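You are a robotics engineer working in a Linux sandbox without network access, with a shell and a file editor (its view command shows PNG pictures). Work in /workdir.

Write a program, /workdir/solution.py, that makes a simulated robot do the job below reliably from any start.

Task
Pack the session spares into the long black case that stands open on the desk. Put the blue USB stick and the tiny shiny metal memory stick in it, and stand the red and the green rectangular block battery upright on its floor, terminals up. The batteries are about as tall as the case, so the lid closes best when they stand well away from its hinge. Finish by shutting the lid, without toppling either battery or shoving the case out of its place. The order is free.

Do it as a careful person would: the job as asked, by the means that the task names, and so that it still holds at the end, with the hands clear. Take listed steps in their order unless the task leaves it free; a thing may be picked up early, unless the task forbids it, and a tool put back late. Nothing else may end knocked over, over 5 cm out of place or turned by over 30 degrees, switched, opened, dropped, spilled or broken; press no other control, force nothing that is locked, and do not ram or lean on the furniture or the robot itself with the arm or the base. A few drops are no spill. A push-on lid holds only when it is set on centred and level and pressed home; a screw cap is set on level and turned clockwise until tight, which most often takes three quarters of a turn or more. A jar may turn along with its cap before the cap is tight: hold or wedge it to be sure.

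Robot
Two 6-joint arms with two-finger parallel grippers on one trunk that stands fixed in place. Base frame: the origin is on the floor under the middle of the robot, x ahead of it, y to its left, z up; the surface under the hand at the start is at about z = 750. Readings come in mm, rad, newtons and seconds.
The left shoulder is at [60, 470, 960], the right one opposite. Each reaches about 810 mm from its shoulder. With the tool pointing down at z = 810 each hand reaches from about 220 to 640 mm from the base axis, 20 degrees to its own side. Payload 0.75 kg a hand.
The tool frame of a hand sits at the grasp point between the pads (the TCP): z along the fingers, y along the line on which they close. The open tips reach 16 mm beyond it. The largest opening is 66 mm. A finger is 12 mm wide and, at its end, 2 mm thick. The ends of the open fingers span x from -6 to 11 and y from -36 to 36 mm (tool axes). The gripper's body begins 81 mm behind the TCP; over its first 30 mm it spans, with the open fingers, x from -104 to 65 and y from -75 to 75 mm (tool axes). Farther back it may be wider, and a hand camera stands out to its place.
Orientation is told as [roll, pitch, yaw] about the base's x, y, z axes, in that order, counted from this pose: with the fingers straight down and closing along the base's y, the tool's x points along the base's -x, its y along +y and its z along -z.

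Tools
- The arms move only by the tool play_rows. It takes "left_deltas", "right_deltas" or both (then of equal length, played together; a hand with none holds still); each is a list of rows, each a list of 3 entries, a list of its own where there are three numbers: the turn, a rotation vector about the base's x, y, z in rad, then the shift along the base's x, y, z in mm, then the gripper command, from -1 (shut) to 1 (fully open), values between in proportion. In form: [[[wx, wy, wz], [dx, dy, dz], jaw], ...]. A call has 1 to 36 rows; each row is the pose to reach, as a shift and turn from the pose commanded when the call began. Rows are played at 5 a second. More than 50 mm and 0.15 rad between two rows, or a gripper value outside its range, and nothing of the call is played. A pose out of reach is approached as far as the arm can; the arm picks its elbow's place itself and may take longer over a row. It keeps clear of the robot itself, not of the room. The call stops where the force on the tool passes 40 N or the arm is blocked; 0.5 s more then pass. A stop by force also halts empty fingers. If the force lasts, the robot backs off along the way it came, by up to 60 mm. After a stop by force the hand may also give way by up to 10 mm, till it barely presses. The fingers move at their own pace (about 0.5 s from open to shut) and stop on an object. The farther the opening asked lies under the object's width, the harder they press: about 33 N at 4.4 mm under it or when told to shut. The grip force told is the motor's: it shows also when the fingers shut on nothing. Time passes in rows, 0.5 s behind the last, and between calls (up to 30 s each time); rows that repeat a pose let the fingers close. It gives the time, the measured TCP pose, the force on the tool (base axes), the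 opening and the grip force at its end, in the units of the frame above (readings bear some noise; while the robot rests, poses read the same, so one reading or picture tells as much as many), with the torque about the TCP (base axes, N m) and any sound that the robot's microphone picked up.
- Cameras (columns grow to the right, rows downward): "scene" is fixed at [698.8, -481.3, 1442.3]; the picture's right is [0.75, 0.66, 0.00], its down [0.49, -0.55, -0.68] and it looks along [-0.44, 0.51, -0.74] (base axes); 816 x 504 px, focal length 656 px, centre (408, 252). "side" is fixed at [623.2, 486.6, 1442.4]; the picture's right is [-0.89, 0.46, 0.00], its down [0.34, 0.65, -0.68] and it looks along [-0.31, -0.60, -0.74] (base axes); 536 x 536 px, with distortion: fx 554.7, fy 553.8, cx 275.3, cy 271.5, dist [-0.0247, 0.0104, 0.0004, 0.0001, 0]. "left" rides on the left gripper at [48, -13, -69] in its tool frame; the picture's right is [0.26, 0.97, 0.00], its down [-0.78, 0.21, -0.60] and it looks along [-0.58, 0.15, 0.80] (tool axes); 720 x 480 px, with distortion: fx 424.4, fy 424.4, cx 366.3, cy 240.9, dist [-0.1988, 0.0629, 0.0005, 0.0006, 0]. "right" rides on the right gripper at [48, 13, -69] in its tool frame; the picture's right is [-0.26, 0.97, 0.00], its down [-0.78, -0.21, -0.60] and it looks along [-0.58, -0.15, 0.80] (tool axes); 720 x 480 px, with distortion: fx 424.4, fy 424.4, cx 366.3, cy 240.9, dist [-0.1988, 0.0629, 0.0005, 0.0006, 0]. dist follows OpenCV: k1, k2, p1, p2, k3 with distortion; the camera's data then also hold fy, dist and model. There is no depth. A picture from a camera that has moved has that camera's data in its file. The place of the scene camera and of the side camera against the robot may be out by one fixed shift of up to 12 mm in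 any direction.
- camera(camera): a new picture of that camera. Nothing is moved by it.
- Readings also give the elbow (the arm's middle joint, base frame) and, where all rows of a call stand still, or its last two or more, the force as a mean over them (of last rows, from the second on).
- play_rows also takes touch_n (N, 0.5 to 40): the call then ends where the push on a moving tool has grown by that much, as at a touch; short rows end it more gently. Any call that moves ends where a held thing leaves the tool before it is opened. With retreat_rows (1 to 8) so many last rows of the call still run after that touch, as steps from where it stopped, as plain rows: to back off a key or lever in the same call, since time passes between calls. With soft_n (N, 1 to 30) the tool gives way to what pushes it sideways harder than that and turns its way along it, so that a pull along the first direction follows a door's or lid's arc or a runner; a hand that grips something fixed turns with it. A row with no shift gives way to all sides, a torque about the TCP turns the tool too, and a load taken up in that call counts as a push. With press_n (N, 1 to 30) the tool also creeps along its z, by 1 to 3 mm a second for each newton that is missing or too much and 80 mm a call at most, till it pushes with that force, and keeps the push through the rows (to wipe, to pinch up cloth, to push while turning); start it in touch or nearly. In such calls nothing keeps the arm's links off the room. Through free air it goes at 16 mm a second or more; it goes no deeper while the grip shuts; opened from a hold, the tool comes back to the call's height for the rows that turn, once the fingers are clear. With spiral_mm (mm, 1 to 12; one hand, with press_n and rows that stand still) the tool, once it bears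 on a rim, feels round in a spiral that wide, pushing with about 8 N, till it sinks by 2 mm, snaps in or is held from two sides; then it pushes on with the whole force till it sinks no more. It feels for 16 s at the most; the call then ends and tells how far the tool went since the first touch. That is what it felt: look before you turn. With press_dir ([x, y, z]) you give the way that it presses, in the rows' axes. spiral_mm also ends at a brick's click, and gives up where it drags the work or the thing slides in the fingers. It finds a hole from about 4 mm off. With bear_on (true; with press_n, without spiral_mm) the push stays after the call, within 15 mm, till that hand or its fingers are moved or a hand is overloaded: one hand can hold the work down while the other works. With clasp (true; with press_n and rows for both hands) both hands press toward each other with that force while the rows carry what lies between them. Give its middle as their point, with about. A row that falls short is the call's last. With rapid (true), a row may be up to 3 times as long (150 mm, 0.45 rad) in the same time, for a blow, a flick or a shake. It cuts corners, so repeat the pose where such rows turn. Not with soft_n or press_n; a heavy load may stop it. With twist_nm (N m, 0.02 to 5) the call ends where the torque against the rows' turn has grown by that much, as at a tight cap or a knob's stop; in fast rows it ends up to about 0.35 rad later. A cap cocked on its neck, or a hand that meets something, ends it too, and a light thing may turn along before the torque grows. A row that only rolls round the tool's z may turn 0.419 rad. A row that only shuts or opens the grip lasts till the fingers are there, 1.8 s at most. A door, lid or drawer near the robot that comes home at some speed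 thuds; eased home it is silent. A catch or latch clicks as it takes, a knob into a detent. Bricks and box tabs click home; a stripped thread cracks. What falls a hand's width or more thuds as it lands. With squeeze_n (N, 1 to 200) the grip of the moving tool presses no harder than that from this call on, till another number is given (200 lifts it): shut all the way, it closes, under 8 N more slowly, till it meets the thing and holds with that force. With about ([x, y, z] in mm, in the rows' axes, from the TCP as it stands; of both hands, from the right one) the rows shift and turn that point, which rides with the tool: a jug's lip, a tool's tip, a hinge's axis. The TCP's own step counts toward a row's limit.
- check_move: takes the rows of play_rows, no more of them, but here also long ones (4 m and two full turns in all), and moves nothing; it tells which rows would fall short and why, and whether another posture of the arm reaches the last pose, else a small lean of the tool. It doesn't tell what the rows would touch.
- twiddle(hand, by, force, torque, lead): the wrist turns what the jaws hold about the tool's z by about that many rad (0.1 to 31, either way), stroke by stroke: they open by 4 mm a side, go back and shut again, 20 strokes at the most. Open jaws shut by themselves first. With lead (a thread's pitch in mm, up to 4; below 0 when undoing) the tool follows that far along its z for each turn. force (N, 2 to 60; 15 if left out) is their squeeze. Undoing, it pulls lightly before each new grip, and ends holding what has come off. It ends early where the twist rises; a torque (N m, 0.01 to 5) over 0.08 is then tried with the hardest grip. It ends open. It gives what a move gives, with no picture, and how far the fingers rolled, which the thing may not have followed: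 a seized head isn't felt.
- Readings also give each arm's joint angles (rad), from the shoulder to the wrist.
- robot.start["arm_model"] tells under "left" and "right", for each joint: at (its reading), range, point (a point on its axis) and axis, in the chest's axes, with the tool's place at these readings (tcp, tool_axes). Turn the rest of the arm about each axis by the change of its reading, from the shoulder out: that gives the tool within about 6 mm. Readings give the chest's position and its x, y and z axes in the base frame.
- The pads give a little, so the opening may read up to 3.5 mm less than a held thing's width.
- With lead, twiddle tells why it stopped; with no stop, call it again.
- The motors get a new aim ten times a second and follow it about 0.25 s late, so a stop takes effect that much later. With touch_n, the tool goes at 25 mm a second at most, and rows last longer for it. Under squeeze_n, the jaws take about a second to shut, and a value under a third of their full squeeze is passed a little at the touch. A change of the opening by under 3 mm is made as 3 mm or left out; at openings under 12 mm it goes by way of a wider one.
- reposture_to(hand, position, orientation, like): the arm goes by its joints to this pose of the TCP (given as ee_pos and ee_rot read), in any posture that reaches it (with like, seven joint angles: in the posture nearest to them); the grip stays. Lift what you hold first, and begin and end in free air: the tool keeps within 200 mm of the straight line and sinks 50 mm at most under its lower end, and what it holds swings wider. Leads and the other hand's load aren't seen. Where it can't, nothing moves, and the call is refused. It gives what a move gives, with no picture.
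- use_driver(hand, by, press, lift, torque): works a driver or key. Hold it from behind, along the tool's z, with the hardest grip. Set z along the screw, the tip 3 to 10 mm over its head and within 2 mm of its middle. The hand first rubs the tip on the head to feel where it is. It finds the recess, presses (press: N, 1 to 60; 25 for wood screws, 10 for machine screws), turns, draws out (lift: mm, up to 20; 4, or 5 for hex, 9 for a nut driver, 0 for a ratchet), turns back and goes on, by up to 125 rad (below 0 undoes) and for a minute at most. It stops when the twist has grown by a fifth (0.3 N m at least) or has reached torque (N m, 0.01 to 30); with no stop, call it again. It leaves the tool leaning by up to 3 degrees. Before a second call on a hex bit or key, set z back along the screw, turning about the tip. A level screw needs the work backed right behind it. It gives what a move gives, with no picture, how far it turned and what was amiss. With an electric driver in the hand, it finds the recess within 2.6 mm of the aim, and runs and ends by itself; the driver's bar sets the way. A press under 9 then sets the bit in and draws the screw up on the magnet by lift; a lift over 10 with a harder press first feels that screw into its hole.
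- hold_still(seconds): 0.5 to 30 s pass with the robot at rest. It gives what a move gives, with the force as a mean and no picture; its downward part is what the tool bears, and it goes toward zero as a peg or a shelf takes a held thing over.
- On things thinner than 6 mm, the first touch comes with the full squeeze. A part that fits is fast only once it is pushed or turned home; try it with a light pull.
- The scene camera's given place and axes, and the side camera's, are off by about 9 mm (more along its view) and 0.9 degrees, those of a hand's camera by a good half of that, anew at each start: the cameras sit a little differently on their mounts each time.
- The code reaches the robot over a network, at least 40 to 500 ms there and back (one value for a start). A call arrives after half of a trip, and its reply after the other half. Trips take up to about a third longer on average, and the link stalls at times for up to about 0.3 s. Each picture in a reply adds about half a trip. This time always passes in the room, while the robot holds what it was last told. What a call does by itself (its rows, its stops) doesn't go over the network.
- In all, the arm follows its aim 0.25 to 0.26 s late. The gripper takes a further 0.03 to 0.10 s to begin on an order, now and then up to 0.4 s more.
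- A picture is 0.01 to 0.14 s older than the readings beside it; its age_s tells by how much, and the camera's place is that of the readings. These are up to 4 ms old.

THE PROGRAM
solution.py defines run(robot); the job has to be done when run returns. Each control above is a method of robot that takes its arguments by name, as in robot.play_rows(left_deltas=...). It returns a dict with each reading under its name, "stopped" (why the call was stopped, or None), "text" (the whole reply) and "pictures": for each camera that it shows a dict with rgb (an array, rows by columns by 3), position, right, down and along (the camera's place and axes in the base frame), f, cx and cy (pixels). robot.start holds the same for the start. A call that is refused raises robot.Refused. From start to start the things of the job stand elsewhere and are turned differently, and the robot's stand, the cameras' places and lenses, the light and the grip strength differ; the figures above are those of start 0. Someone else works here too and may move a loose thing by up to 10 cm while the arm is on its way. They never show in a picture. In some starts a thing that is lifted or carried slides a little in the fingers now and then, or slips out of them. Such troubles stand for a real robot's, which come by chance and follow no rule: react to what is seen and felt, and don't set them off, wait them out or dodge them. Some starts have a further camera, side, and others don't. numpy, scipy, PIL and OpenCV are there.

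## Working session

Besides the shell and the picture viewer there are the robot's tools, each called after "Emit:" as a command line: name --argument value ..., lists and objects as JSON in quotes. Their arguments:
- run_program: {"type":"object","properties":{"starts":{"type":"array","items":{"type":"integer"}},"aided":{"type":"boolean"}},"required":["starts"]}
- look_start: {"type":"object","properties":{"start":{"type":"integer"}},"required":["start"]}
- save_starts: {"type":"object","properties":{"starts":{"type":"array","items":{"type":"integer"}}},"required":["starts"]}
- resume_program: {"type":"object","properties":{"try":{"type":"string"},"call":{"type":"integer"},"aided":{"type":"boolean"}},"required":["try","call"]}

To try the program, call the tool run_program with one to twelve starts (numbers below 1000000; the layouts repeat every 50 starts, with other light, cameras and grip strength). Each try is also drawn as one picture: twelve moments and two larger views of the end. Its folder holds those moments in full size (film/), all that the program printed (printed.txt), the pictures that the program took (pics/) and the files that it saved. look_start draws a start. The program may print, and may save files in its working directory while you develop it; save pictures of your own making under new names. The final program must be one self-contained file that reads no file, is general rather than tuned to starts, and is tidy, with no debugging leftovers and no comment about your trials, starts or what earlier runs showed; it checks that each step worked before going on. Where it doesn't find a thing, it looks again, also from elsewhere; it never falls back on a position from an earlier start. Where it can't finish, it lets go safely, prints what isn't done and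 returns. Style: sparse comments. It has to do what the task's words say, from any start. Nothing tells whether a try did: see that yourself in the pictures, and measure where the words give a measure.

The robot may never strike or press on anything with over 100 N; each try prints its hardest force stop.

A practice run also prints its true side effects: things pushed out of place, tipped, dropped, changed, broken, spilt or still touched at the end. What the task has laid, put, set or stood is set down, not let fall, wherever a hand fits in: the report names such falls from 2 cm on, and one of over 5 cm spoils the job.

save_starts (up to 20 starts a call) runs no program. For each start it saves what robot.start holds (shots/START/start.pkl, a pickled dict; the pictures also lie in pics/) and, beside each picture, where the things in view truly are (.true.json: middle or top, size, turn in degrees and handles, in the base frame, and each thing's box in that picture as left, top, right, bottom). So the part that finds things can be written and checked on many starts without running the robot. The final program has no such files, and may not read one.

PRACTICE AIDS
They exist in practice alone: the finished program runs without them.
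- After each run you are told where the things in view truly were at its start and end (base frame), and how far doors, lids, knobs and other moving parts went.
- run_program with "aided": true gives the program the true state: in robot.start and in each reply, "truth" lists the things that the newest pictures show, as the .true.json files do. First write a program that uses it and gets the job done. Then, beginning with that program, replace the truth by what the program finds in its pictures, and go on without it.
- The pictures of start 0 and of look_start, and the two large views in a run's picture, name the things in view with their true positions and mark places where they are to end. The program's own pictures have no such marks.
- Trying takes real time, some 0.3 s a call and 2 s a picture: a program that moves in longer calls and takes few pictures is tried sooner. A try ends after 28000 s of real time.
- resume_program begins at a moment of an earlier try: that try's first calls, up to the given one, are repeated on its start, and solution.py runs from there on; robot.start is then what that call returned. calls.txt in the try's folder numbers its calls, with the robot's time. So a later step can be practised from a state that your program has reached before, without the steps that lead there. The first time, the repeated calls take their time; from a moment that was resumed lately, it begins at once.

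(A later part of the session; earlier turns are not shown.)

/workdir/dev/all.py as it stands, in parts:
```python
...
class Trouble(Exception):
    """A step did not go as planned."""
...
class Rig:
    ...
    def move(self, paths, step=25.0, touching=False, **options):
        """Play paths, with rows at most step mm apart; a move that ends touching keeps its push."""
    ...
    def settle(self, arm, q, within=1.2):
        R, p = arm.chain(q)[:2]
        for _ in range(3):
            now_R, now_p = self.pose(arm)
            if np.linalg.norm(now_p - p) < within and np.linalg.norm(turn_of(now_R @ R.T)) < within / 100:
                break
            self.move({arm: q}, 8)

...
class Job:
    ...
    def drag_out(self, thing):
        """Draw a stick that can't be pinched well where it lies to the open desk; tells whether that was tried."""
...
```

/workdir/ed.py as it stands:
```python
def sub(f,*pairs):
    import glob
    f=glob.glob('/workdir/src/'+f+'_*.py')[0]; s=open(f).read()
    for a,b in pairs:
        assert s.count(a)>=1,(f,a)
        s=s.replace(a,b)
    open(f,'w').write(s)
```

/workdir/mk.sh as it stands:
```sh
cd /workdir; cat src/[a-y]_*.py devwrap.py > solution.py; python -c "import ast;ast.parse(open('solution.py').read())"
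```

```bash
cd /workdir && cat > /tmp/e.py <<'E'
from ed import sub
sub('f',
("""        for posture, scene.caution in product([None] + thing.postures, (1.0, 0.4, 0.0)):
""","""        postures = [None] + thing.postures
        for posture, scene.caution in [*product(postures, (1.0, 0.4)), *product(postures, [0.0])]:
"""),
("""        for self.scene.caution in (self.scene.caution, 0.3):
""","""        for self.scene.caution in (self.scene.caution, 0.3 * self.scene.caution):
"""),
("""thing.tries < 5 and self.drag_out(thing)""","""thing.drags < 3 and self.drag_out(thing)"""),
("""        _, arm, lower = min(options, key=lambda option: option[0])
        if lower:
""","""        _, arm, lower = min(options, key=lambda option: option[0])
        thing.drags += 1
        if lower:
"""),
("""{thing.name} is not packed.""","""{thing.name} has not been set down in the case."""))
sub('d',("""        self.box, self.tries = None, 0
""","""        self.box, self.tries, self.drags = None, 0, 0
"""))
E
PYTHONPATH=/workdir python /tmp/e.py; export OMP_NUM_THREADS=1; (timeout 570 python ks.py plain 0:25 > dev/a0.txt 2>&1 & timeout 570 python ks.py plain 25:50 > dev/a1.txt 2>&1; wait); cat dev/a0.txt dev/a1.txt
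```

```text
 0   [1.2]|mr  0.1 t12 h 1   6,-50 [4.2]|Ur  1.3 t13 h 4  -0,-20 [2.7]|rl  1.2 t12 h18 -14, 30 [2.8]|gl  0.3 t 0 h18 -10, 80 152s 12s
 1   [2.4]|Ur  0.0 t 0 h 1  -0,-60 [4.8]|mr  0.9 t12 h 1   6,-30 [3.2]|rl  0.3 t18 h18 -10, 30 [4.7]|glL 2.7 t30 h29 -14, 70 182s 22s
 2   [1.1]|Ur  0.0 t 6 h 2  -0,-50 [2.7]|mr  0.0 t 6 h 0  -0,-20 [4.6]|rl  0.7 t18 h19 -10, 30 [8.4]|gl  4.5 t36 h30  -6, 70 205s 16s
 3   [1.2]|mr  0.1 t12 h 1   6,-50 [4.0]|Ur  0.1 t12 h 2  -0,-20 [1.9]|rl  0.2 t 6 h18 -14, 30 [4.7]|gl  1.3 t15 h18 -10, 80 159s 14s
 4   [2.0]|Ur  0.9 t 8 h 3  -0,-40 [4.0]|mr  0.3 t18 h 1   6,-70 [1.2]|rl  0.2 t 6 h18 -14, 30 [2.6]|glL 0.3 t 0 h18 -10, 80 182s 16s
 5   [0.9]|Ur  0.0 t 6 h 1  -0,-50 [2.7]|mr  0.0 t 6 h 0  -0,-20 [1.2]|rl  0.2 t 0 h18 -18, 30 [4.3]|gl  1.7 t11 h18 -10, 80 154s 13s
 6   [0.9]|mr  0.0 t 6 h 0  -0,-50 [2.4]|Ur  0.0 t 6 h 1  -0,-20 [3.1]|rl  1.9 t12 h18 -14, 30 [5.7]|glL 4.2 t20 h29 -14, 80 184s 16s
 7   [1.0]|Ur  0.1 t 6 h 1  -0,-50 [2.9]|mr  0.1 t 6 h-0  -0,-20 [1.2]|rl  0.2 t 6 h18 -22, 30 [4.6]|glL 2.2 t 9 h18 -10, 80 184s 15s
 8   [0.9]|mr  0.0 t 6 h-0  -0,-50 [2.4]|Ur  0.1 t 6 h 1  -0,-20 [1.9]|rl  0.2 t 0 h18 -18, 30 [4.8]|glL 2.2 t11 h18 -10, 80 190s 14s
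 9   [0.9]|mr  0.0 t 6 h 0  -0,-50 [3.0]|Ur  0.9 t13 h 4  -0,-20 [1.2]|rl  0.2 t 0 h18 -18, 30 [3.9]|gl  2.5 t18 h28 -18, 70 153s 15s
10   [3.2]|Ur  1.6 t24 h 3  -0,-60 [2.3]|mr  0.1 t12 h 0   6,-20 [7.7]|rl  0.5 t24 h19  -6, 40 [7.5]|gl  2.1 t26 h19 -10, 70 158s 18s
11   [3.6]|mr  1.0 t30 h 2   6,-40 [5.1]|Ur  0.1 t12 h 2  -0,-60 [4.2]|rl  3.1 t24 h29 -14, 30 [6.1]|glL 4.2 t24 h29 -14, 70 191s 20s
12   [1.5]|Ur  0.1 t 6 h 1  -0,-50 [5.6]|mr  2.1 t30 h 2   6,-20 [7.9]|rl  0.8 t24 h19  -6, 40 [5.6]|gl  0.3 t18 h18 -10, 70 166s 18s
13   [1.3]|Ur  0.0 t 6 h 1  -0,-50 [6.0]|mrL 2.3 t30 h 2   6,-20 [1.8]|rl  0.2 t12 h18 -14, 30 [2.6]|gl  0.2 t 0 h18 -10, 80 185s 16s
14   [0.9]|Ur  0.0 t 6 h 2  -0,-50 [3.7]|mr  1.4 t24 h 1   6,-20 [1.3]|rl  0.2 t 6 h18 -14, 30 [2.4]|glL 0.2 t 0 h18 -10, 80 184s 17s
15   [1.2]|mr  0.0 t 6 h 0  -0,-50 [2.4]|Ur  0.1 t 6 h 2  -0,-20 [1.2]|rl  0.2 t 6 h18 -14, 30 [2.6]|gl  0.2 t 0 h18 -10, 80 157s 14s
16   [1.0]|Ur  0.0 t 6 h 1  -0,-50 [3.6]|mr  0.6 t30 h 2   6,-20 [1.1]|rl  0.2 t 0 h18 -18, 30 [2.4]|gl  0.2 t 0 h18 -10, 80 159s 16s
17   [1.8]|Ur  0.5 t 6 h 1  -0,-50 [4.5]|mr  0.8 t30 h 2   6,-20 [1.8]|rl  0.3 t12 h18 -14, 30 [4.0]|glL 1.5 t 9 h18 -10, 80 191s 21s
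18   [3.2]|mr  0.5 t30 h 2   6,-60 [5.2]|UrL 2.3 t36 h 6   0,-40 [3.3]|rl  0.3 t18 h19 -10, 30 [3.9]|gl  0.3 t 6 h18 -10, 80 194s 28s
19   [1.3]|Ur  0.0 t 6 h 1  -0,-50 [3.6]|mr  0.6 t30 h 2   6,-20 [1.8]|rl  0.2 t12 h18 -14, 30 [5.2]|gl  2.4 t 9 h18 -10, 80 152s 16s
20   [3.1]|Ur  0.6 t30 h 4  -0,-60 [4.6]|mr  0.9 t13 h 2   6,-20 [3.2]|rl  0.3 t18 h19 -10, 30 [3.7]|gl  0.2 t 6 h18 -10, 80 159s 23s
21   [1.1]|Ur  0.0 t 6 h 2  -0,-50 [2.7]|mr  0.0 t 6 h 0  -0,-20 [4.2]|rl  0.3 t18 h18 -10, 30 [6.2]|gl  2.0 t26 h19  -6, 70 156s 16s
22   [1.2]|Ur  0.0 t 6 h 2  -0,-50 [3.1]|mrL 0.3 t12 h 0   6,-10 [4.3]|gl  0.6 t18 h18 -10, 30 [5.6]|rl  1.9 t12 h18  -6, 70 186s 17s
23   [1.3]|Ur  0.0 t 6 h 1  -0,-50 [3.7]|mr  0.2 t 6 h 0  -0,-20 [9.5]|rl  1.3 t24 h19  -6, 40 [6.0]|gl  1.0 t24 h19  -6, 70 205s 18s
24   [1.2]|mr  0.1 t12 h 1   6,-50 [3.3]|Ur  0.8 t 8 h 3  -0,-70 [1.8]|rl  0.2 t 6 h18 -14, 30 [4.6]|gl  1.4 t15 h18 -10, 80 153s 16s
25   [2.5]|mr  0.6 t30 h 2   6,-60 [2.7]|Ur  0.0 t 6 h 1  -0,-30 [1.8]|rl  0.2 t12 h18 -14, 30 [6.0]|glL 4.5 t26 h29 -18, 70 187s 17s
26   [3.2]|Ur  1.8 t 6 h 1  -0,-60 [1.8]|mr  0.0 t 6 h 0  -0,-20 [4.2]|rl  0.3 t18 h18 -10, 30 [3.7]|gl  0.2 t 6 h18 -10, 80 154s 15s
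27   [1.1]|Ur  0.0 t 6 h 2  -0,-50 [3.9]|mrL 1.1 t24 h 2   6,-20 [4.2]|rl  0.3 t18 h19 -10, 30 [5.1]|gl  2.8 t30 h29 -14, 70 190s 17s
28   [0.9]|mr  0.0 t 6 h 0  -0,-50 [2.3]|Ur  0.1 t 6 h 2  -0,-20 [1.2]|rl  0.2 t 6 h18 -14, 30 [2.3]|gl  0.2 t 0 h18 -10, 80 150s 12s
29   [1.2]|mr  0.1 t12 h 1   6,-50 [4.2]|Ur  1.2 t36 h 4   6,-30 [1.9]|rl  0.2 t12 h18 -14, 30 [6.1]|gl  3.8 t30 h29 -10, 70 152s 16s
30   [1.2]|Ur  0.0 t 6 h 1  -0,-50 [4.5]|mrL 1.9 t 8 h 1   6,-20 [7.6]|rl  0.4 t24 h19  -6, 40 [7.8]|gl  4.2 t31 h30  -6, 70 184s 25s
31   [1.3]|mr  0.2 t18 h 1  -6,-60 [4.7]|Ur  2.2 t24 h 3   6,-40 [0.9]|rl  0.2 t 0 h18 -18, 20 [3.3]|gl  2.5 t 6 h28 -22, 70 155s 12s
32   [2.4]|Ur  0.0 t 0 h 1  -0,-60 [5.4]|mr  1.1 t36 h 2   6,-30 [3.3]|rl  0.5 t18 h18 -10, 30 [3.9]|gl  0.2 t 6 h18 -10, 80 153s 24s
33   [2.6]|Ur  0.0 t 0 h 1  -0,-60 [4.7]|mr  0.8 t 6 h 1   6,-20 [3.2]|rl  0.5 t18 h18 -10, 30 [5.6]|gl  3.0 t24 h29  -6, 80 156s 25s
34   [1.3]|Ur  0.0 t 6 h 2  -0,-50 [3.4]|mr  0.6 t 0 h-1   6,-20 [2.3]|rl  0.7 t12 h18 -14, 30 [3.4]|gl  2.1 t18 h28 -22, 70 151s 17s
35   [2.3]|mr  0.2 t12 h 1   6,-50 [3.9]|Ur  0.0 t 6 h 1   6,-30 [3.2]|rl  0.3 t18 h19 -10, 30 [6.5]|gl  4.8 t20 h29 -14, 80 155s 25s
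36   [0.9]|mr  0.0 t 6 h-0  -0,-50 [2.8]|Ur  0.5 t 6 h 2  -0,-20 [1.9]|rl  0.7 t12 h18 -22, 30 [3.9]|glL 1.2 t 6 h18 -10, 80 183s 14s
37   [1.4]|Ur  0.0 t 6 h 2  -0,-50 [3.5]|mr  0.6 t 0 h-1   6,-20 [1.9]|rl  0.3 t12 h18 -14, 30 [2.9]|gl  0.4 t 0 h18 -10, 80 155s 17s
38   [2.4]|Ur  0.0 t 0 h 1  -0,-60 [6.9]|mr  1.9 t36 h 2  -6,-70 [3.2]|rl  0.5 t18 h18 -10, 30 [6.4]|gl  3.8 t26 h29  -6, 80 156s 26s
39   [1.4]|Ur  0.0 t 6 h 2  -0,-50 [4.2]|mr  1.6 t 8 h 1   6,-20 [2.1]|gl  0.2 t 0 h18 -18, 30 [3.6]|rl  0.6 t 6 h18  -6, 70 158s 18s
40   [1.3]|Ur  0.1 t 6 h 2  -0,-50 [2.5]|mr  0.0 t 6 h 0  -0,-10 [2.9]|rl  0.9 t12 h18 -14, 30 [3.5]|glL 0.8 t 0 h18 -10, 80 186s 16s
41   [1.6]|Ur  0.2 t 6 h 1  -0,-50 [4.4]|mr  0.7 t30 h 2   6,-20 [1.8]|rl  0.2 t12 h18 -14, 30 [2.6]|gl  0.2 t 0 h18 -10, 80 159s 21s
42   [1.2]|Ur  0.0 t 6 h 1  -0,-50 [4.4]|mr  1.4 t24 h 1   6,-20 [7.7]|rl  0.4 t24 h19  -6, 40 [5.3]|gl  2.6 t24 h29 -10, 80 158s 18s
43   [1.3]|Ur  0.0 t 6 h 1  -0,-50 [3.5]|mr  0.4 t30 h 2   6,-20 [1.9]|rl  0.2 t12 h18 -14, 30 [4.0]|gl  2.5 t24 h29 -18, 70 152s 16s
44   [1.3]|Ur  0.0 t 6 h 1  -0,-50 [5.3]|mrL 2.1 t30 h 2   6,-20 [1.8]|rl  0.2 t12 h18 -14, 30 [6.0]|glL 3.3 t24 h29  -6, 80 211s 15s
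45   [1.0]|Ur  0.0 t 6 h 2  -0,-50 [4.3]|mr  1.3 t31 h 3   6,-20 [1.3]|rl  0.2 t 6 h18 -22, 30 [6.0]|gl  3.8 t20 h29  -6, 80 157s 15s
46   [1.3]|Ur  0.0 t 6 h 2  -0,-50 [3.9]|mr  1.2 t12 h 1  -6,-20 [6.2]|rl  4.1 t26 h29 -18, 30 [6.9]|glL 4.0 t36 h30 -10, 70 187s 20s
47   [1.3]|Ur  0.0 t 6 h 1  -0,-50 [3.6]|mr  0.6 t 0 h-1   6,-20 [1.8]|rl  0.2 t 6 h18 -14, 30 [3.2]|gl  0.3 t 6 h18 -10, 80 156s 16s
48   [1.2]|mr  0.1 t12 h 1   6,-50 [2.9]|Ur  0.0 t 0 h 1  -0,-20 [1.8]|rl  0.3 t12 h18 -14, 30 [5.9]|gl  2.1 t20 h19  -6, 70 149s 14s
49   [2.5]|Ur  0.0 t 0 h 1  -0,-60 [4.0]|mr  0.6 t 6 h 0  -0,-30 [3.3]|rl  0.3 t18 h18 -10, 30 [5.4]|gl  0.9 t24 h19  -6, 70 158s 21s
```

```bash
cd /workdir && cat > /tmp/e.py <<'E'
from ed import sub
sub('a',
("""import heapq
""","""import heapq
from contextlib import suppress
"""),
('''    """A step did not go as planned."""
''','''    """A step did not go as planned."""


class Overload(Trouble):
    """The force on a tool stopped a move."""
'''))
sub('c',
("""            raise Trouble(self.reading["stopped"])
""","""            raise (Overload if "force" in self.reading["stopped"] else Trouble)(self.reading["stopped"])
"""),
("""    def settle(self, arm, q, within=1.2):
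""",'''    def settle(self, arm, q, within=1.2):
        """Correct a pose in free air, where only the joints' friction can read as an overload."""
'''),
("""            self.move({arm: q}, 8)
""","""            with suppress(Overload):
                self.move({arm: q}, 8)
"""))
E
PYTHONPATH=/workdir python /tmp/e.py; sh mk.sh
```

```text
(no output)
```

Emit:
run_program --starts '[402,412,510,542,501,504,506,518,522,525,531,538]' --aided true

```text
start 402: the program ran to its end; ended at 480 s after 214 calls; force stops 0; side effects: none; picture: runs/049_start402/film.png
truly, at the start (base frame, mm): usb stick middle [403.0, -369.0, 754.0], turned 1.0 degrees; microphone case inside top [430.0, -50.0, 755.0], turned -90.0 degrees; memory stick middle [525.0, -114.0, 752.0], turned -121.0 degrees; block battery middle [463.0, 119.0, 774.0], turned 111.0 degrees; block battery middle [590.0, 90.0, 774.0], turned 30.0 degrees; microphone case lid middle [505.0, -50.0, 848.0], turned to 115.0 degrees (shut 0.0, open 115.0); microphone case middle [430.0, -50.0, 776.0], turned -90.0 degrees; percussion shaker middle [665.0, 135.0, 805.0], turned -90.0 degrees; yellow patch lead middle [730.0, -214.0, 769.0]; green patch lead middle [749.0, -316.0, 771.0]; touch stylus middle [640.0, 0.0, 754.0], turned -85.0 degrees; microfibre cloth middle [521.0, -599.0, 753.0], its own corners [[355.0, -429.0, 753.0], [353.0, -753.0, 754.0], [676.0, -761.0, 753.0], [678.0, -438.0, 755.0]], 100% lying open; headphone lead middle [774.0, -402.0, 786.0]; cassette middle [655.0, 240.0, 755.0], turned -96.0 degrees; red patch lead middle [738.0, -137.0, 769.0]
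truly, at the end (base frame, mm): microphone case lid middle [430.0, -53.0, 806.0], turned to 1.4 degrees (shut 0.0, open 115.0); microfibre cloth middle [521.0, -599.0, 753.0], its own corners [[355.0, -429.0, 753.0], [353.0, -753.0, 754.0], [676.0, -761.0, 753.0], [678.0, -438.0, 755.0]], 100% lying open; microphone case middle [432.0, -53.0, 776.0], turned -91.0 degrees; cassette middle [670.0, 370.0, 755.0], turned -86.0 degrees; mug middle [675.0, 520.0, 797.0], turned 50.0 degrees; cassette middle [655.0, 240.0, 755.0], turned -96.0 degrees
truly, parts that move: microphone case lid turns from 0 (shut) to 115 (open) degrees: 115 at the start, 1.4 to 115 on the way, 1.4 at the end; tape stop key slides from 0 (shut) to 4 (open) mm: -0 at the start, -0 to -0 on the way, -0 at the end; tape play key slides from 0 (shut) to 4 (open) mm: -0 at the start, -0 to -0 on the way, -0 at the end
Starting over: stopped in row 8 (left hand): the held thing left the tool; the commanded pose is now the measured one

start 412: the program ran to its end; ended at 328 s after 149 calls; force stops 0; side effects: none; picture: runs/049_start412/film.png
truly, at the start (base frame, mm): usb stick middle [427.0, -337.0, 754.0], turned 169.0 degrees; microphone case inside top [480.0, -50.0, 755.0], turned -90.0 degrees; memory stick middle [597.0, -203.0, 752.0], turned 121.0 degrees; block battery middle [463.0, 179.0, 774.0], turned -10.0 degrees; block battery middle [522.0, 145.0, 774.0], turned -171.0 degrees; microphone case lid middle [555.0, -50.0, 848.0], turned to 115.0 degrees (shut 0.0, open 115.0); microphone case middle [480.0, -50.0, 776.0], turned -90.0 degrees; percussion shaker middle [715.0, 135.0, 805.0], turned -90.0 degrees; touch stylus middle [690.0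, -1.0, 754.0], turned -85.0 degrees
truly, at the end (base frame, mm): microphone case lid middle [477.0, -50.0, 806.0], turned to 1.4 degrees (shut 0.0, open 115.0); microfibre cloth middle [570.0, -599.0, 753.0], its own corners [[405.0, -430.0, 753.0], [403.0, -753.0, 754.0], [726.0, -761.0, 753.0], [728.0, -438.0, 755.0]], 100% lying open; microphone case middle [479.0, -50.0, 776.0], turned -90.0 degrees
truly, parts that move: microphone case lid turns from 0 (shut) to 115 (open) degrees: 115 at the start, 1.2 to 115 on the way, 1.4 at the end
Starting over: the USB stick is not where it was

start 510: the program ran to its end; ended at 270 s after 116 calls; force stops 0; side effects: none; picture: runs/049_start510/film.png
truly, at the start (base frame, mm): usb stick middle [431.0, -199.0, 754.0], turned -8.0 degrees; microphone case inside top [480.0, -50.0, 755.0], turned -90.0 degrees; memory stick middle [468.0, -259.0, 752.0], turned -17.0 degrees; block battery middle [455.0, 126.0, 774.0], turned 26.0 degrees; block battery middle [597.0, 183.0, 774.0], turned 43.0 degrees; microphone case lid middle [555.0, -50.0, 848.0], turned to 115.0 degrees (shut 0.0, open 115.0); microphone case middle [480.0, -50.0, 776.0], turned -90.0 degrees; touch stylus middle [690.0, -1.0, 754.0], turned -85.0 degrees
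truly, at the end (base frame, mm): microphone case lid middle [478.0, -50.0, 806.0], turned to 1.4 degrees (shut 0.0, open 115.0); microfibre cloth middle [570.0, -599.0, 753.0], its own corners [[405.0, -430.0, 753.0], [403.0, -753.0, 754.0], [726.0, -761.0, 753.0], [728.0, -438.0, 755.0]], 100% lying open; microphone case middle [480.0, -50.0, 776.0], turned -90.0 degrees
truly, parts that move: microphone case lid turns from 0 (shut) to 115 (open) degrees: 115 at the start, 1.4 to 115 on the way, 1.4 at the end

start 542: the program ran to its end; ended at 293 s after 116 calls; force stops 0; side effects: none; picture: runs/049_start542/film.png
truly, at the start (base frame, mm): usb stick middle [420.0, -347.0, 754.0], turned -65.0 degrees; microphone case inside top [480.0, -50.0, 755.0], turned -90.0 degrees; memory stick middle [667.0, -324.0, 752.0], turned 23.0 degrees; block battery middle [472.0, 169.0, 774.0], turned -89.0 degrees; block battery middle [524.0, 98.0, 774.0], turned -18.0 degrees; microphone case lid middle [555.0, -50.0, 848.0], turned to 115.0 degrees (shut 0.0, open 115.0); microphone case middle [480.0, -50.0, 776.0], turned -90.0 degrees; percussion shaker middle [715.0, 135.0, 805.0], turned -90.0 degrees; touch stylus middle [690.0, -1.0, 754.0], turned -85.0 degrees
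truly, at the end (base frame, mm): microphone case lid middle [478.0, -52.0, 806.0], turned to 1.2 degrees (shut 0.0, open 115.0); microfibre cloth middle [570.0, -599.0, 753.0], its own corners [[405.0, -430.0, 753.0], [403.0, -753.0, 754.0], [726.0, -761.0, 753.0], [728.0, -438.0, 755.0]], 100% lying open; microphone case middle [480.0, -52.0, 776.0], turned -90.0 degrees
truly, parts that move: microphone case lid turns from 0 (shut) to 115 (open) degrees: 115 at the start, 1.1 to 115 on the way, 1.2 at the end

start 501: the program ran to its end; ended at 360 s after 137 calls; force stops 0; side effects: none; picture: runs/049_start501/film.png
truly, at the start (base frame, mm): usb stick middle [443.0, -202.0, 754.0], turned -78.0 degrees; microphone case inside top [480.0, 0.0, 755.0], turned -90.0 degrees; memory stick middle [587.0, -253.0, 752.0], turned 20.0 degrees; block battery middle [414.0, 247.0, 774.0], turned -137.0 degrees; block battery middle [615.0, 158.0, 774.0], turned -10.0 degrees; microphone case lid middle [555.0, 0.0, 848.0], turned to 115.0 degrees (shut 0.0, open 115.0); microphone case middle [480.0, 0.0, 776.0], turned -90.0 degrees
truly, at the end (base frame, mm): microphone case lid middle [479.0, 3.0, 806.0], turned to 1.2 degrees (shut 0.0, open 115.0); microfibre cloth middle [570.0, -549.0, 753.0], its own corners [[405.0, -380.0, 753.0], [403.0, -703.0, 754.0], [726.0, -711.0, 753.0], [728.0, -388.0, 755.0]], 100% lying open
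truly, parts that move: microphone case lid turns from 0 (shut) to 115 (open) degrees: 115 at the start, 1.1 to 115 on the way, 1.2 at the end

start 504: the program ran to its end; ended at 540 s after 233 calls; force stops 0; side effects: none; picture: runs/049_start504/film.png
truly, at the start (base frame, mm): usb stick middle [404.0, -160.0, 754.0], turned 173.0 degrees; microphone case inside top [380.0, 0.0, 755.0], turned -90.0 degrees; memory stick middle [458.0, -223.0, 752.0], turned -5.0 degrees; block battery middle [386.0, 167.0, 774.0], turned -138.0 degrees; block battery middle [472.0, 136.0, 774.0], turned 62.0 degrees; microphone case lid middle [455.0, 0.0, 848.0], turned to 115.0 degrees (shut 0.0, open 115.0); microphone case middle [380.0, 0.0, 776.0], turned -90.0 degrees; percussion shaker middle [615.0, 185.0, 805.0], turned -90.0 degrees; touch stylus middle [590.0, 50.0, 754.0], turned -85.0 degrees; cassette middle [605.0, 290.0, 755.0], turned -96.0 degrees; screen cleaning pad middle [685.0, 70.0, 764.0], turned -98.0 degrees
truly, at the end (base frame, mm): usb stick middle [400.0, -156.0, 759.0], turned -161.0 degrees; microphone case lid middle [382.0, 5.0, 806.0], turned to 1.1 degrees (shut 0.0, open 115.0); microfibre cloth middle [471.0, -549.0, 753.0], its own corners [[305.0, -379.0, 753.0], [303.0, -703.0, 754.0], [626.0, -711.0, 753.0], [628.0, -388.0, 755.0]], 100% lying open; cassette middle [605.0, 290.0, 755.0], turned -96.0 degrees; cassette middle [620.0, 420.0, 755.0], turned -86.0 degrees; mug middle [625.0, 570.0, 797.0], turned 50.0 degrees; percussion shaker middle [615.0, 185.0, 805.0], turned -90.0 degrees; green patch lead middle [699.0, -266.0, 771.0]; headphone lead middle [724.0, -352.0, 786.0]; microphone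 case middle [383.0, 5.0, 776.0], turned -89.0 degrees; tape stop key middle [722.0, 376.0, 795.0], slid to -0.0 (shut 0.0, open 4.0); rechargeable battery middle [700.0, 301.0, 761.0], turned 0.0 degrees
truly, parts that move: microphone case lid turns from 0 (shut) to 115 (open) degrees: 115 at the start, 1 to 115 on the way, 1.1 at the end; tape rewind key slides from 0 (shut) to 4 (open) mm: -0 at the start, -0 to -0 on the way, -0 at the end; tape stop key slides from 0 (shut) to 4 (open) mm: -0 at the start, -0 to -0 on the way, -0 at the end; cassette lid turns from 0 (shut) to 100 (open) degrees: -0 at the start, -0 to -0 on the way, -0 at the end
Starting over: stopped in row 9 (right hand): the held thing left the tool; the commanded pose is now the measured one
Starting over: the USB stick was not found
Starting over: the USB stick was not found
Not done: the USB stick has not been set down in the case.

start 506: the program ran to its end; ended at 499 s after 220 calls; force stops 0; side effects: none; picture: runs/049_start506/film.png
truly, at the start (base frame, mm): usb stick middle [452.0, -206.0, 754.0], turned 27.0 degrees; microphone case inside top [380.0, 0.0, 755.0], turned -90.0 degrees; memory stick middle [416.0, -329.0, 752.0], turned 60.0 degrees; block battery middle [417.0, 145.0, 774.0], turned 59.0 degrees; block battery middle [551.0, 89.0, 774.0], turned 100.0 degrees; microphone case lid middle [455.0, 0.0, 848.0], turned to 115.0 degrees (shut 0.0, open 115.0); microphone case middle [380.0, 0.0, 776.0], turned -90.0 degrees; touch stylus middle [590.0, 49.0, 754.0], turned -85.0 degrees; yellow patch lead middle [680.0, -164.0, 769.0]; red patch lead middle [688.0, -87.0, 769.0]
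truly, at the end (base frame, mm): microphone case lid middle [378.0, 2.0, 806.0], turned to 1.1 degrees (shut 0.0, open 115.0); microfibre cloth middle [470.0, -549.0, 753.0], its own corners [[305.0, -380.0, 753.0], [303.0, -703.0, 754.0], [626.0, -711.0, 753.0], [628.0, -388.0, 755.0]], 100% lying open; cassette middle [605.0, 290.0, 755.0], turned -96.0 degrees; cassette middle [620.0, 420.0, 755.0], turned -86.0 degrees; percussion shaker middle [615.0, 185.0, 805.0], turned -90.0 degrees; mug middle [625.0, 570.0, 797.0], turned 50.0 degrees; microphone case middle [380.0, 2.0, 776.0], turned -90.0 degrees; tape stop key middle [722.0, 376.0, 795.0], slid to -0.0 (shut 0.0, open 4.0); green patch lead middle [699.0, -266.0, 771.0]; rechargeable battery middle [700.0, 300.0, 761.0], turned 0.0 degrees; headphone lead middle [724.0, -352.0, 786.0]
truly, parts that move: microphone case lid turns from 0 (shut) to 115 (open) degrees: 115 at the start, 1 to 115 on the way, 1.1 at the end; tape play key slides from 0 (shut) to 4 (open) mm: -0 at the start, -0 to -0 on the way, -0 at the end; tape rewind key slides from 0 (shut) to 4 (open) mm: -0 at the start, -0 to -0 on the way, -0 at the end; cassette lid turns from 0 (shut) to 100 (open) degrees: -0 at the start, -0 to -0 on the way, -0 at the end; tape stop key slides from 0 (shut) to 4 (open) mm: -0 at the start, -0 to -0 on the way, -0 at the end
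Starting over: stopped in row 7 (left hand): the held thing left the tool; the commanded pose is now the measured one
Starting over: the green battery was not found

start 518: the program ran to its end; ended at 352 s after 137 calls; force stops 0; side effects: none; picture: runs/049_start518/film.png
truly, at the start (base frame, mm): usb stick middle [599.0, -126.0, 754.0], turned -164.0 degrees; microphone case inside top [480.0, 0.0, 755.0], turned -90.0 degrees; memory stick middle [580.0, -188.0, 752.0], turned -103.0 degrees; block battery middle [414.0, 223.0, 774.0], turned 68.0 degrees; block battery middle [531.0, 183.0, 774.0], turned -81.0 degrees; microphone case lid middle [555.0, 0.0, 848.0], turned to 115.0 degrees (shut 0.0, open 115.0); microphone case middle [480.0, 0.0, 776.0], turned -90.0 degrees; left control key middle [488.0, -928.0, 758.0], slid to -0.0 (shut 0.0, open 2.0); left shift key middle [506.0, -936.0, 759.0], slid to -0.0 (shut 0.0, open 2.0); function key middle [488.0, -951.0, 758.0], slid to -0.0 (shut 0.0, open 2.0); caps lock key middle [525.0, -931.0, 759.0], slid to -0.0 (shut 0.0, open 2.0); microfibre cloth middle [570.0, -549.0, 753.0], its own corners [[405.0, -380.0, 753.0], [403.0, -703.0, 754.0], [726.0, -711.0, 753.0], [728.0, -388.0, 755.0]], 100% lying open; tab key middle [544.0, -929.0, 760.0], slid to -0.0 (shut 0.0, open 2.0); accent key middle [562.0, -925.0, 761.0], slid to -0.0 (shut 0.0, open 2.0); escape key middle [581.0, -929.0, 761.0], slid to -0.0 (shut 0.0, open 2.0)
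truly, at the end (base frame, mm): microphone case lid middle [478.0, -4.0, 807.0], turned to 1.8 degrees (shut 0.0, open 115.0); microfibre cloth middle [570.0, -549.0, 753.0], its own corners [[405.0, -380.0, 753.0], [403.0, -703.0, 754.0], [726.0, -711.0, 753.0], [728.0, -388.0, 755.0]], 100% lying open; cassette middle [705.0, 290.0, 755.0], turned -96.0 degrees
truly, parts that move: microphone case lid turns from 0 (shut) to 115 (open) degrees: 115 at the start, 1.5 to 115 on the way, 1.8 at the end; left control key slides from 0 (shut) to 2 (open) mm: -0 at the start, -0 to -0 on the way, -0 at the end; left shift key slides from 0 (shut) to 2 (open) mm: -0 at the start, -0 to -0 on the way, -0 at the end; function key slides from 0 (shut) to 2 (open) mm: -0 at the start, -0 to -0 on the way, -0 at the end; caps lock key slides from 0 (shut) to 2 (open) mm: -0 at the start, -0 to -0 on the way, -0 at the end; tab key slides from 0 (shut) to 2 (open) mm: -0 at the start, -0 to -0 on the way, -0 at the end; accent key slides from 0 (shut) to 2 (open) mm: -0 at the start, -0 to -0 on the way, -0 at the end; escape key slides from 0 (shut) to 2 (open) mm: -0 at the start, -0 to -0 on the way, -0 at the end

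start 522: the program ran to its end; ended at 419 s after 157 calls; force stops 0; side effects: none; picture: runs/049_start522/film.png
truly, at the start (base frame, mm): usb stick middle [408.0, -263.0, 754.0], turned 1.0 degrees; microphone case inside top [430.0, -50.0, 755.0], turned -90.0 degrees; memory stick middle [554.0, -162.0, 752.0], turned -176.0 degrees; block battery middle [376.0, 83.0, 774.0], turned 172.0 degrees; block battery middle [449.0, 195.0, 774.0], turned -18.0 degrees; microphone case lid middle [505.0, -50.0, 848.0], turned to 115.0 degrees (shut 0.0, open 115.0); microphone case middle [430.0, -50.0, 776.0], turned -90.0 degrees; yellow patch lead middle [730.0, -214.0, 769.0]
truly, at the end (base frame, mm): microphone case lid middle [430.0, -52.0, 806.0], turned to 1.2 degrees (shut 0.0, open 115.0); microfibre cloth middle [521.0, -599.0, 753.0], its own corners [[355.0, -429.0, 753.0], [353.0, -753.0, 754.0], [676.0, -761.0, 753.0], [678.0, -438.0, 755.0]], 100% lying open; microphone case middle [432.0, -52.0, 776.0], turned -91.0 degrees; cassette middle [670.0, 370.0, 755.0], turned -86.0 degrees; mug middle [675.0, 520.0, 797.0], turned 50.0 degrees; cassette middle [655.0, 240.0, 755.0], turned -96.0 degrees
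truly, parts that move: microphone case lid turns from 0 (shut) to 115 (open) degrees: 115 at the start, 1.1 to 115 on the way, 1.2 at the end
Starting over: the case is not where it was

start 525: the program ran to its end; ended at 329 s after 143 calls; force stops 0; side effects: none; picture: runs/049_start525/film.png
truly, at the start (base frame, mm): usb stick middle [545.0, -266.0, 754.0], turned -129.0 degrees; microphone case inside top [430.0, 0.0, 755.0], turned -90.0 degrees; memory stick middle [391.0, -145.0, 752.0], turned 145.0 degrees; block battery middle [411.0, 192.0, 774.0], turned 21.0 degrees; block battery middle [586.0, 113.0, 774.0], turned 26.0 degrees; microphone case lid middle [505.0, 0.0, 848.0], turned to 115.0 degrees (shut 0.0, open 115.0); microphone case middle [430.0, 0.0, 776.0], turned -90.0 degrees; percussion shaker middle [665.0, 185.0, 805.0], turned -90.0 degrees; touch stylus middle [640.0, 49.0, 754.0], turned -85.0 degrees; cassette middle [655.0, 290.0, 755.0], turned -96.0 degrees
truly, at the end (base frame, mm): microphone case lid middle [429.0, 1.0, 806.0], turned to 1.1 degrees (shut 0.0, open 115.0); microfibre cloth middle [520.0, -549.0, 753.0], its own corners [[355.0, -380.0, 753.0], [353.0, -703.0, 754.0], [676.0, -711.0, 753.0], [678.0, -388.0, 755.0]], 100% lying open; cassette middle [655.0, 290.0, 755.0], turned -96.0 degrees; cassette middle [670.0, 420.0, 755.0], turned -86.0 degrees; percussion shaker middle [665.0, 185.0, 805.0], turned -90.0 degrees; mug middle [675.0, 570.0, 797.0], turned 50.0 degrees; microphone case middle [431.0, 1.0, 776.0], turned -90.0 degrees
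truly, parts that move: microphone case lid turns from 0 (shut) to 115 (open) degrees: 115 at the start, 1 to 115 on the way, 1.1 at the end

start 531: the program ran to its end; ended at 311 s after 135 calls; force stops 0; side effects: none; picture: runs/049_start531/film.png
truly, at the start (base frame, mm): usb stick middle [380.0, -82.0, 754.0], turned 178.0 degrees; microphone case inside top [280.0, 50.0, 755.0], turned -90.0 degrees; memory stick middle [334.0, -219.0, 752.0], turned -40.0 degrees; block battery middle [279.0, 204.0, 774.0], turned -72.0 degrees; block battery middle [449.0, 219.0, 774.0], turned -133.0 degrees; microphone case lid middle [355.0, 50.0, 848.0], turned to 115.0 degrees (shut 0.0, open 115.0); microphone case middle [280.0, 50.0, 776.0], turned -90.0 degrees; percussion shaker middle [515.0, 235.0, 805.0], turned -90.0 degrees; yellow patch lead middle [580.0, -114.0, 769.0]; red patch lead middle [588.0, -37.0, 769.0]; touch stylus middle [490.0, 100.0, 754.0], turned -85.0 degrees; green patch lead middle [599.0, -216.0, 771.0]; disc write button middle [747.0, -153.0, 954.0], slid to -0.0 (shut 0.0, open 2.0); cassette middle [505.0, 340.0, 755.0], turned -96.0 degrees; screen cleaning pad middle [585.0, 120.0, 764.0], turned -98.0 degrees; disc eject button middle [747.0, -188.0, 954.0], slid to -0.0 (shut 0.0, open 2.0)
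truly, at the end (base frame, mm): microphone case lid middle [280.0, 48.0, 806.0], turned to 1.1 degrees (shut 0.0, open 115.0); microfibre cloth middle [371.0, -499.0, 753.0], its own corners [[205.0, -329.0, 753.0], [203.0, -653.0, 754.0], [526.0, -661.0, 753.0], [528.0, -338.0, 755.0]], 100% lying open; cassette middle [505.0, 340.0, 755.0], turned -96.0 degrees; percussion shaker middle [515.0, 235.0, 805.0], turned -90.0 degrees; cassette middle [520.0, 470.0, 755.0], turned -86.0 degrees; mug middle [525.0, 620.0, 797.0], turned 50.0 degrees; rechargeable battery middle [600.0, 351.0, 761.0], turned 0.0 degrees; tape stop key middle [622.0, 426.0, 795.0], slid to -0.0 (shut 0.0, open 4.0); rechargeable battery middle [600.0, 319.0, 761.0], turned 0.0 degrees; battery tray middle [600.0, 320.0, 758.0], turned -90.0 degrees; tape play key middle [622.0, 470.0, 795.0], slid to -0.0 (shut 0.0, open 4.0); rechargeable battery middle [600.0, 289.0, 761.0], turned 0.0 degrees; headphone lead middle [624.0, -302.0, 786.0]; headphones middle [640.0, -500.0, 787.0], turned -90.0 degrees; tape rewind key middle [622.0, 514.0, 795.0], slid to -0.0 (shut 0.0, open 4.0); green patch lead middle [599.0, -216.0, 771.0]
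truly, parts that move: microphone case lid turns from 0 (shut) to 115 (open) degrees: 115 at the start, 0.9 to 115 on the way, 1.1 at the end; disc write button slides from 0 (shut) to 2 (open) mm: -0 at the start, -0 to -0 on the way, -0 at the end; disc eject button slides from 0 (shut) to 2 (open) mm: -0 at the start, -0 to -0 on the way, -0 at the end; headphone level knob turns from 0 (shut) to 270 (open) degrees: 0 at the start, 0 to 0 on the way, 0 at the end; tape stop key slides from 0 (shut) to 4 (open) mm: -0 at the start, -0 to -0 on the way, -0 at the end; tape play key slides from 0 (shut) to 4 (open) mm: -0 at the start, -0 to -0 on the way, -0 at the end; tape rewind key slides from 0 (shut) to 4 (open) mm: -0 at the start, -0 to -0 on the way, -0 at the end

start 538: the program ran to its end; ended at 299 s after 124 calls; force stops 0; side effects: none; picture: runs/049_start538/film.png
truly, at the start (base frame, mm): usb stick middle [487.0, -222.0, 754.0], turned 146.0 degrees; microphone case inside top [480.0, 0.0, 755.0], turned -90.0 degrees; memory stick middle [602.0, -123.0, 752.0], turned -86.0 degrees; block battery middle [507.0, 238.0, 774.0], turned 151.0 degrees; block battery middle [551.0, 140.0, 774.0], turned 3.0 degrees; microphone case lid middle [555.0, 0.0, 848.0], turned to 115.0 degrees (shut 0.0, open 115.0); microphone case middle [480.0, 0.0, 776.0], turned -90.0 degrees
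truly, at the end (base frame, mm): microphone case lid middle [478.0, -1.0, 806.0], turned to 1.1 degrees (shut 0.0, open 115.0); microfibre cloth middle [571.0, -549.0, 753.0], its own corners [[405.0, -379.0, 753.0], [403.0, -703.0, 754.0], [726.0, -711.0, 753.0], [728.0, -388.0, 755.0]], 100% lying open
truly, parts that move: microphone case lid turns from 0 (shut) to 115 (open) degrees: 115 at the start, 1.1 to 115 on the way, 1.1 at the end
```

```bash
cd /workdir; grep -v "watch\|terminals\|shows" runs/049_start504/out.txt | cut -c1-170 | sed -n 5,50p; echo; grep -v "watch\|shows" runs/049_start506/out.txt | cut -c1-170 | grep -A32 -B6 "left the tool" | head -60; echo; grep -B12 -A3 "TROUBLE" runs/049_start522/out.txt | cut -c1-170; echo; grep -v "watch\|terminals\|shows" runs/049_start518/out.txt | cut -c1-170 | grep " put \| down \|ajar\|inspect\|T "| tail -42
```

```text
 17  17s find the memory stick ((0.87 [ 452.2 -230.8  752.5]) (0.87 [ 452.  -230.5  752.5]))
 17  17s choose the USB stick True 1.00 ((1.81 1.07 right False))
 18  48s      T usb s [  24. -160.  754.] 173.00 0 true-est 
 18  48s      T memor [  78. -223.  752.] -5.00 0 true-est 
 18  48s      T block [  6. 167. 774.] -138.00 0 true-est 
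 18  48s      T block [ 92. 136. 774.] 62.00 0 true-est 
 18  48s      T (microphone case lid 115.00)
 18  48s      T (380.00 0.00 776.00 -90.00)
 19  48s confirm the USB stick 0.91 0.75
 22  51s confirm the USB stick 0.89 0.00
 27  58s at grasp [-0.1  0.6 -0.8] 0.80 34.00
 28  60s      T usb s [  24. -162.  755.] 175.00 2 true-est 
 28  60s gap 17.40 18.00
 29  63s   !! stopped in row 9 (right hand): the held thing left the tool; the commanded pose is now the measured one None
 29  63s      T usb s [  20. -156.  759.] -161.00 90 true-est [ -3.9   8.3 -42.9]
 29  63s TROUBLE stopped in row 9 (right hand): the held thing left the tool; the commanded pose is now the measured one
 48  89s case [377.8  -6.1  -1.  115. ] 15.54
 48  89s find the red battery ((0.85 [387.  161.2 774. ]) (0.34 [379.  156.2 763. ]))
 48  89s find the green battery ((0.80 [472.8 127.2 774. ]) (0.27 [467.2 119.2 763. ]))
 48  89s find the USB stick ((0.25 [600.8 256.5 754.5]) (0.25 [601.  256.5 754.5]))
 48  89s find the memory stick ((0.90 [ 451.8 -230.5  752.5]) (0.89 [ 452.  -230.8  752.5]))
 52 105s find the USB stick ((0.27 [606.8 304.8 754.5]) (0.26 [600.5 255.8 754.5]))
 64 147s find the USB stick ((0.25 [601.2 255.5 754.5]) (0.25 [601.5 255.  754.5]))
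 74 166s find the USB stick ((0.27 [600.5 254.8 754.5]) (0.26 [606.8 303.2 754.5]))
 75 171s choose the memory stick True 1.00 ((1.18 0.17 right False))
 77 174s confirm the memory stick 0.93 1.25
 80 178s confirm the memory stick 0.94 0.00
 82 181s at grasp [-0.9  0.6  0.7] 0.02 28.00
 83 183s      T memor [  79. -222.  752.] -7.00 0 true-est 
 83 183s gap 11.10 12.00
 84 186s      T memor [  86. -225.  813.] -6.00 1 true-est [0.5 0.8 0.2]
 85 194s      T memor [ -2. -48. 841.] -180.00 0 true-est [-0.8  0.5  0.6]
 86 195s      T memor [ -2. -51. 835.] -180.00 0 true-est [-1.6 -0.3 -0.2]
 89 199s      T memor [ -1. -50. 757.] 180.00 1 true-est [-1.4  1.   0. ]
 89 199s down [ 0.7 -1.  -0.4] (0.50 1.30 4.90) 1.01 11.10
 90 201s      T memor [ -1. -50. 757.] 180.00 0 true-est [-1.8  0.3 -0.1]
 90 201s      T (380.00 -2.00 776.00 -90.00)
 90 201s put [ -0.2 -50.  757.5]
 92 209s choose the red battery True 1.00 ((1.25 0.37 left False))
 94 213s confirm the red battery 0.76 1.25
 97 216s confirm the red battery 0.74 0.79
 98 219s at grasp [-0.5 -0.5  0.5] 0.22 34.00
 99 221s      T block [  6. 170. 774.] -139.00 0 true-est 
 99 221s gap 16.60 18.00
100 224s      T block [  1. 166. 838.] -139.00 0 true-est [-0.9  2.9  1.5]
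101 227s      T block [-14.  33. 862.] -180.00 1 true-est [-0.8  2.1  1.7]

101 220s at grasp [-0.4  0.3 -0.1] 4.19 34.00
102 222s      T block [174.  89. 776.] 104.00 10 true-est 
102 222s      T (microphone case lid 5.40)
102 222s gap 16.50 18.00
103 225s      T block [159. 108. 834.] 103.00 10 true-est [-0.  -2.1  1.6]
103 225s      T (microphone case lid 5.20)
104 228s   !! stopped in row 7 (left hand): the held thing left the tool; the commanded pose is now the measured one None
104 228s      T block [140. 190. 759.] -11.00 90 true-est [ 47.8  -0.1 -95.6]
104 228s      T (microphone case lid 4.90)
104 228s TROUBLE stopped in row 7 (left hand): the held thing left the tool; the commanded pose is now the measured one
107 240s      T usb s [ -6. -21. 759.] -180.00 0 true-est 
107 240s      T memor [  1. -51. 757.] 180.00 0 true-est 
107 240s      T block [-18.  29. 779.] -180.00 0 true-est 
107 240s      T (microphone case lid 82.50)
107 240s      T (381.00 2.00 776.00 -90.00)
108 244s      T (microphone case lid 112.90)
127 273s case [387.4  -0.8  -0.2 114. ] 14.49
127 273s find the green battery ((0.69 [530.2 186.  759. ]) (0.26 [706.  295.5 763. ]))
129 284s find the green battery ((0.32 [529. 179. 759.]) (0.26 [723.2 299.5 759. ]))
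131 289s terminals (0.95)
131 289s inspect the red battery 0.98 [-14.1  27.8 779. ] 3.58
131 289s terminals (0.95)
131 289s TROUBLE the green battery was not found
149 316s case [385.9  -1.5  -0.2 115.1] 13.90
149 316s find the green battery ((0.69 [529.8 185.8 759. ]) (0.26 [723.2 300.  759. ]))
151 326s find the green battery ((0.68 [530.  185.8 759. ]) (0.26 [723.5 300.  759. ]))
153 331s terminals (1.00)
153 331s inspect the red battery 0.99 [-13.1  27.8 779. ] 0.00
153 331s terminals (1.00)
157 350s      T (cassette lid -0.00)
158 350s ends (1 2.90)
159 354s choose the green battery True 1.00 ()
159 354s choose the green battery True 0.40 ()
159 354s choose the green battery False 1.00 ((3.20 2.90 left False) (5.20 2.90 left True))
161 366s confirm the green battery 0.68 2.51
164 370s confirm the green battery 0.68 0.75
166 373s at grasp [ 0.9 -0.7  0.9] 2.21 48.28
167 375s      T block [139. 186. 759.] 8.00 90 true-est 
167 375s gap 25.90 26.00
168 378s      T block [135. 232. 801.] 8.00 90 true-est [-5.   0.9  0.3]
169 383s      T block [-27. 230. 862.] -50.00 6 true-est [-4.7 -0.6  1.2]
170 384s      T block [-24. 230. 858.] -50.00 7 true-est [-4.9 -0.2  1.2]

107 292s      T block [-12.3  75.8 779. ] -177.00 1 true-est [-7.5 -3.7  0.9]
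107 292s down [ 1.2 -0.4 -0.9] (6.00 -5.30 7.40) 2.42 25.50
108 294s      T block [-12.3  75.8 779. ] -178.00 0 true-est [-7.1 -4.3  3.4]
108 294s      T (microphone case lid 109.40)
108 294s put [ -6.1  80.  779. ]
113 308s terminals (1.00)
113 308s inspect the red battery 1.07 [ -4.2  76.5 779. ] 3.58
113 308s terminals (1.00)
115 311s terminals (1.00)
115 311s inspect the green battery 0.95 [ -6.7  29.8 779. ] 171.78
115 311s terminals (1.00)
119 325s watch 2.79 14141
119 325s TROUBLE the case is not where it was
137 358s watch 2.53 15699
137 358s case [420.  -51.7  -1.3 115. ] 12.22
139 369s terminals (1.00)

 72 198s put [  0.  -30.1 759.5]
 81 221s      T block [-66. 229. 774.] 68.00 0 true-est 
 82 224s      T block [-76. 211. 815.] 66.00 22 true-est [  0.4   4.4 -18. ]
 83 228s      T block [-35.  35. 837.] 0.00 21 true-est [ -0.9   4.5 -18.8]
 84 229s      T block [-36.  34. 840.] 0.00 22 true-est [ -0.3   5.1 -18.2]
 87 234s      T block [ -5.  30. 782.] 0.00 22 true-est [  1.5   5.8 -20.5]
 87 234s down [ 3.1 -5.7 23.6] (-16.60 16.80 13.30) 2.66 16.40
 88 235s      T block [ -8.  35. 782.] 0.00 20 true-est [  0.4   5.4 -21.6]
 89 237s      T block [  7.  35. 779.] 0.00 0 true-est [ 16.    5.7 -26.8]
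 89 237s put [-10.   30.1 779. ]
 94 250s inspect the red battery 0.66 [  0.5  28.5 779. ] -177.43
 96 255s inspect the red battery 1.10 [  9.3  29.  779. ] 179.70
105 276s      T block [ 51. 189. 774.] -97.00 0 true-est 
106 279s      T block [ 51. 204. 832.] -96.00 1 true-est [ 0.7  4.4 -0.1]
107 285s      T block [-17.  74. 862.] -1.00 0 true-est [ 0.3  4.1 -1.8]
108 286s      T block [-18.  73. 857.] -1.00 0 true-est [ 0.8  5.  -1.2]
109 287s      T block [-17.  77. 856.] -1.00 0 true-est [ 0.2  5.  -1.5]
110 288s      T block [-18.  77. 855.] -1.00 0 true-est [-0.2  5.4 -1.8]
113 292s      T block [-18.  74. 780.] -1.00 1 true-est [-0.2  5.7 -1.8]
114 293s      T block [-17.  73. 779.] -1.00 1 true-est [ 0.1  5.3 -1.4]
114 293s down [ 0.9 -2.2  1.4] (-0.40 -0.40 9.00) 3.40 16.60
115 295s      T usb s [ -4. -30. 759.] -168.00 0 true-est [ 13.1 -98.7 -15.7]
115 295s      T memor [ -1. -61. 757.] 179.00 0 true-est [  16.1 -129.7  -17.7]
115 295s      T block [  8.  34. 779.] 1.00 0 true-est [ 25.1 -34.7   4.3]
115 295s      T block [-16.  72. 779.] -1.00 0 true-est [1.1 3.3 4.3]
115 295s      T (480.00 -4.00 776.00 -90.00)
115 295s put [-18.   70.1 779. ]
116 298s      T usb s [ -3. -30. 759.] -168.00 0 true-est 
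116 298s      T memor [  0. -60. 757.] 179.00 0 true-est 
116 298s      T block [  8.  34. 779.] 1.00 0 true-est 
116 298s      T block [-16.  73. 779.] -1.00 0 true-est 
116 298s      T (479.00 -3.00 776.00 -90.00)
120 309s inspect the red battery 1.02 [  8.3  31.8 779. ] 2.15
122 311s inspect the green battery 0.64 [-14.   69.8 779. ] -179.58
128 334s      T memor [ -1. -60. 757.] 179.00 0 true-est 
128 334s      T (microphone case lid 32.20)
129 338s      T (microphone case lid 7.90)
130 341s      T (microphone case lid 1.80)
131 345s      T memor [ -1. -60. 757.] 179.00 0 true-est 
131 345s      T block [-16.  73. 779.] -1.00 0 true-est 
131 345s      T (microphone case lid 1.50)
131 345s ajar 3.39 (-11.80 7.70 9.20)
```

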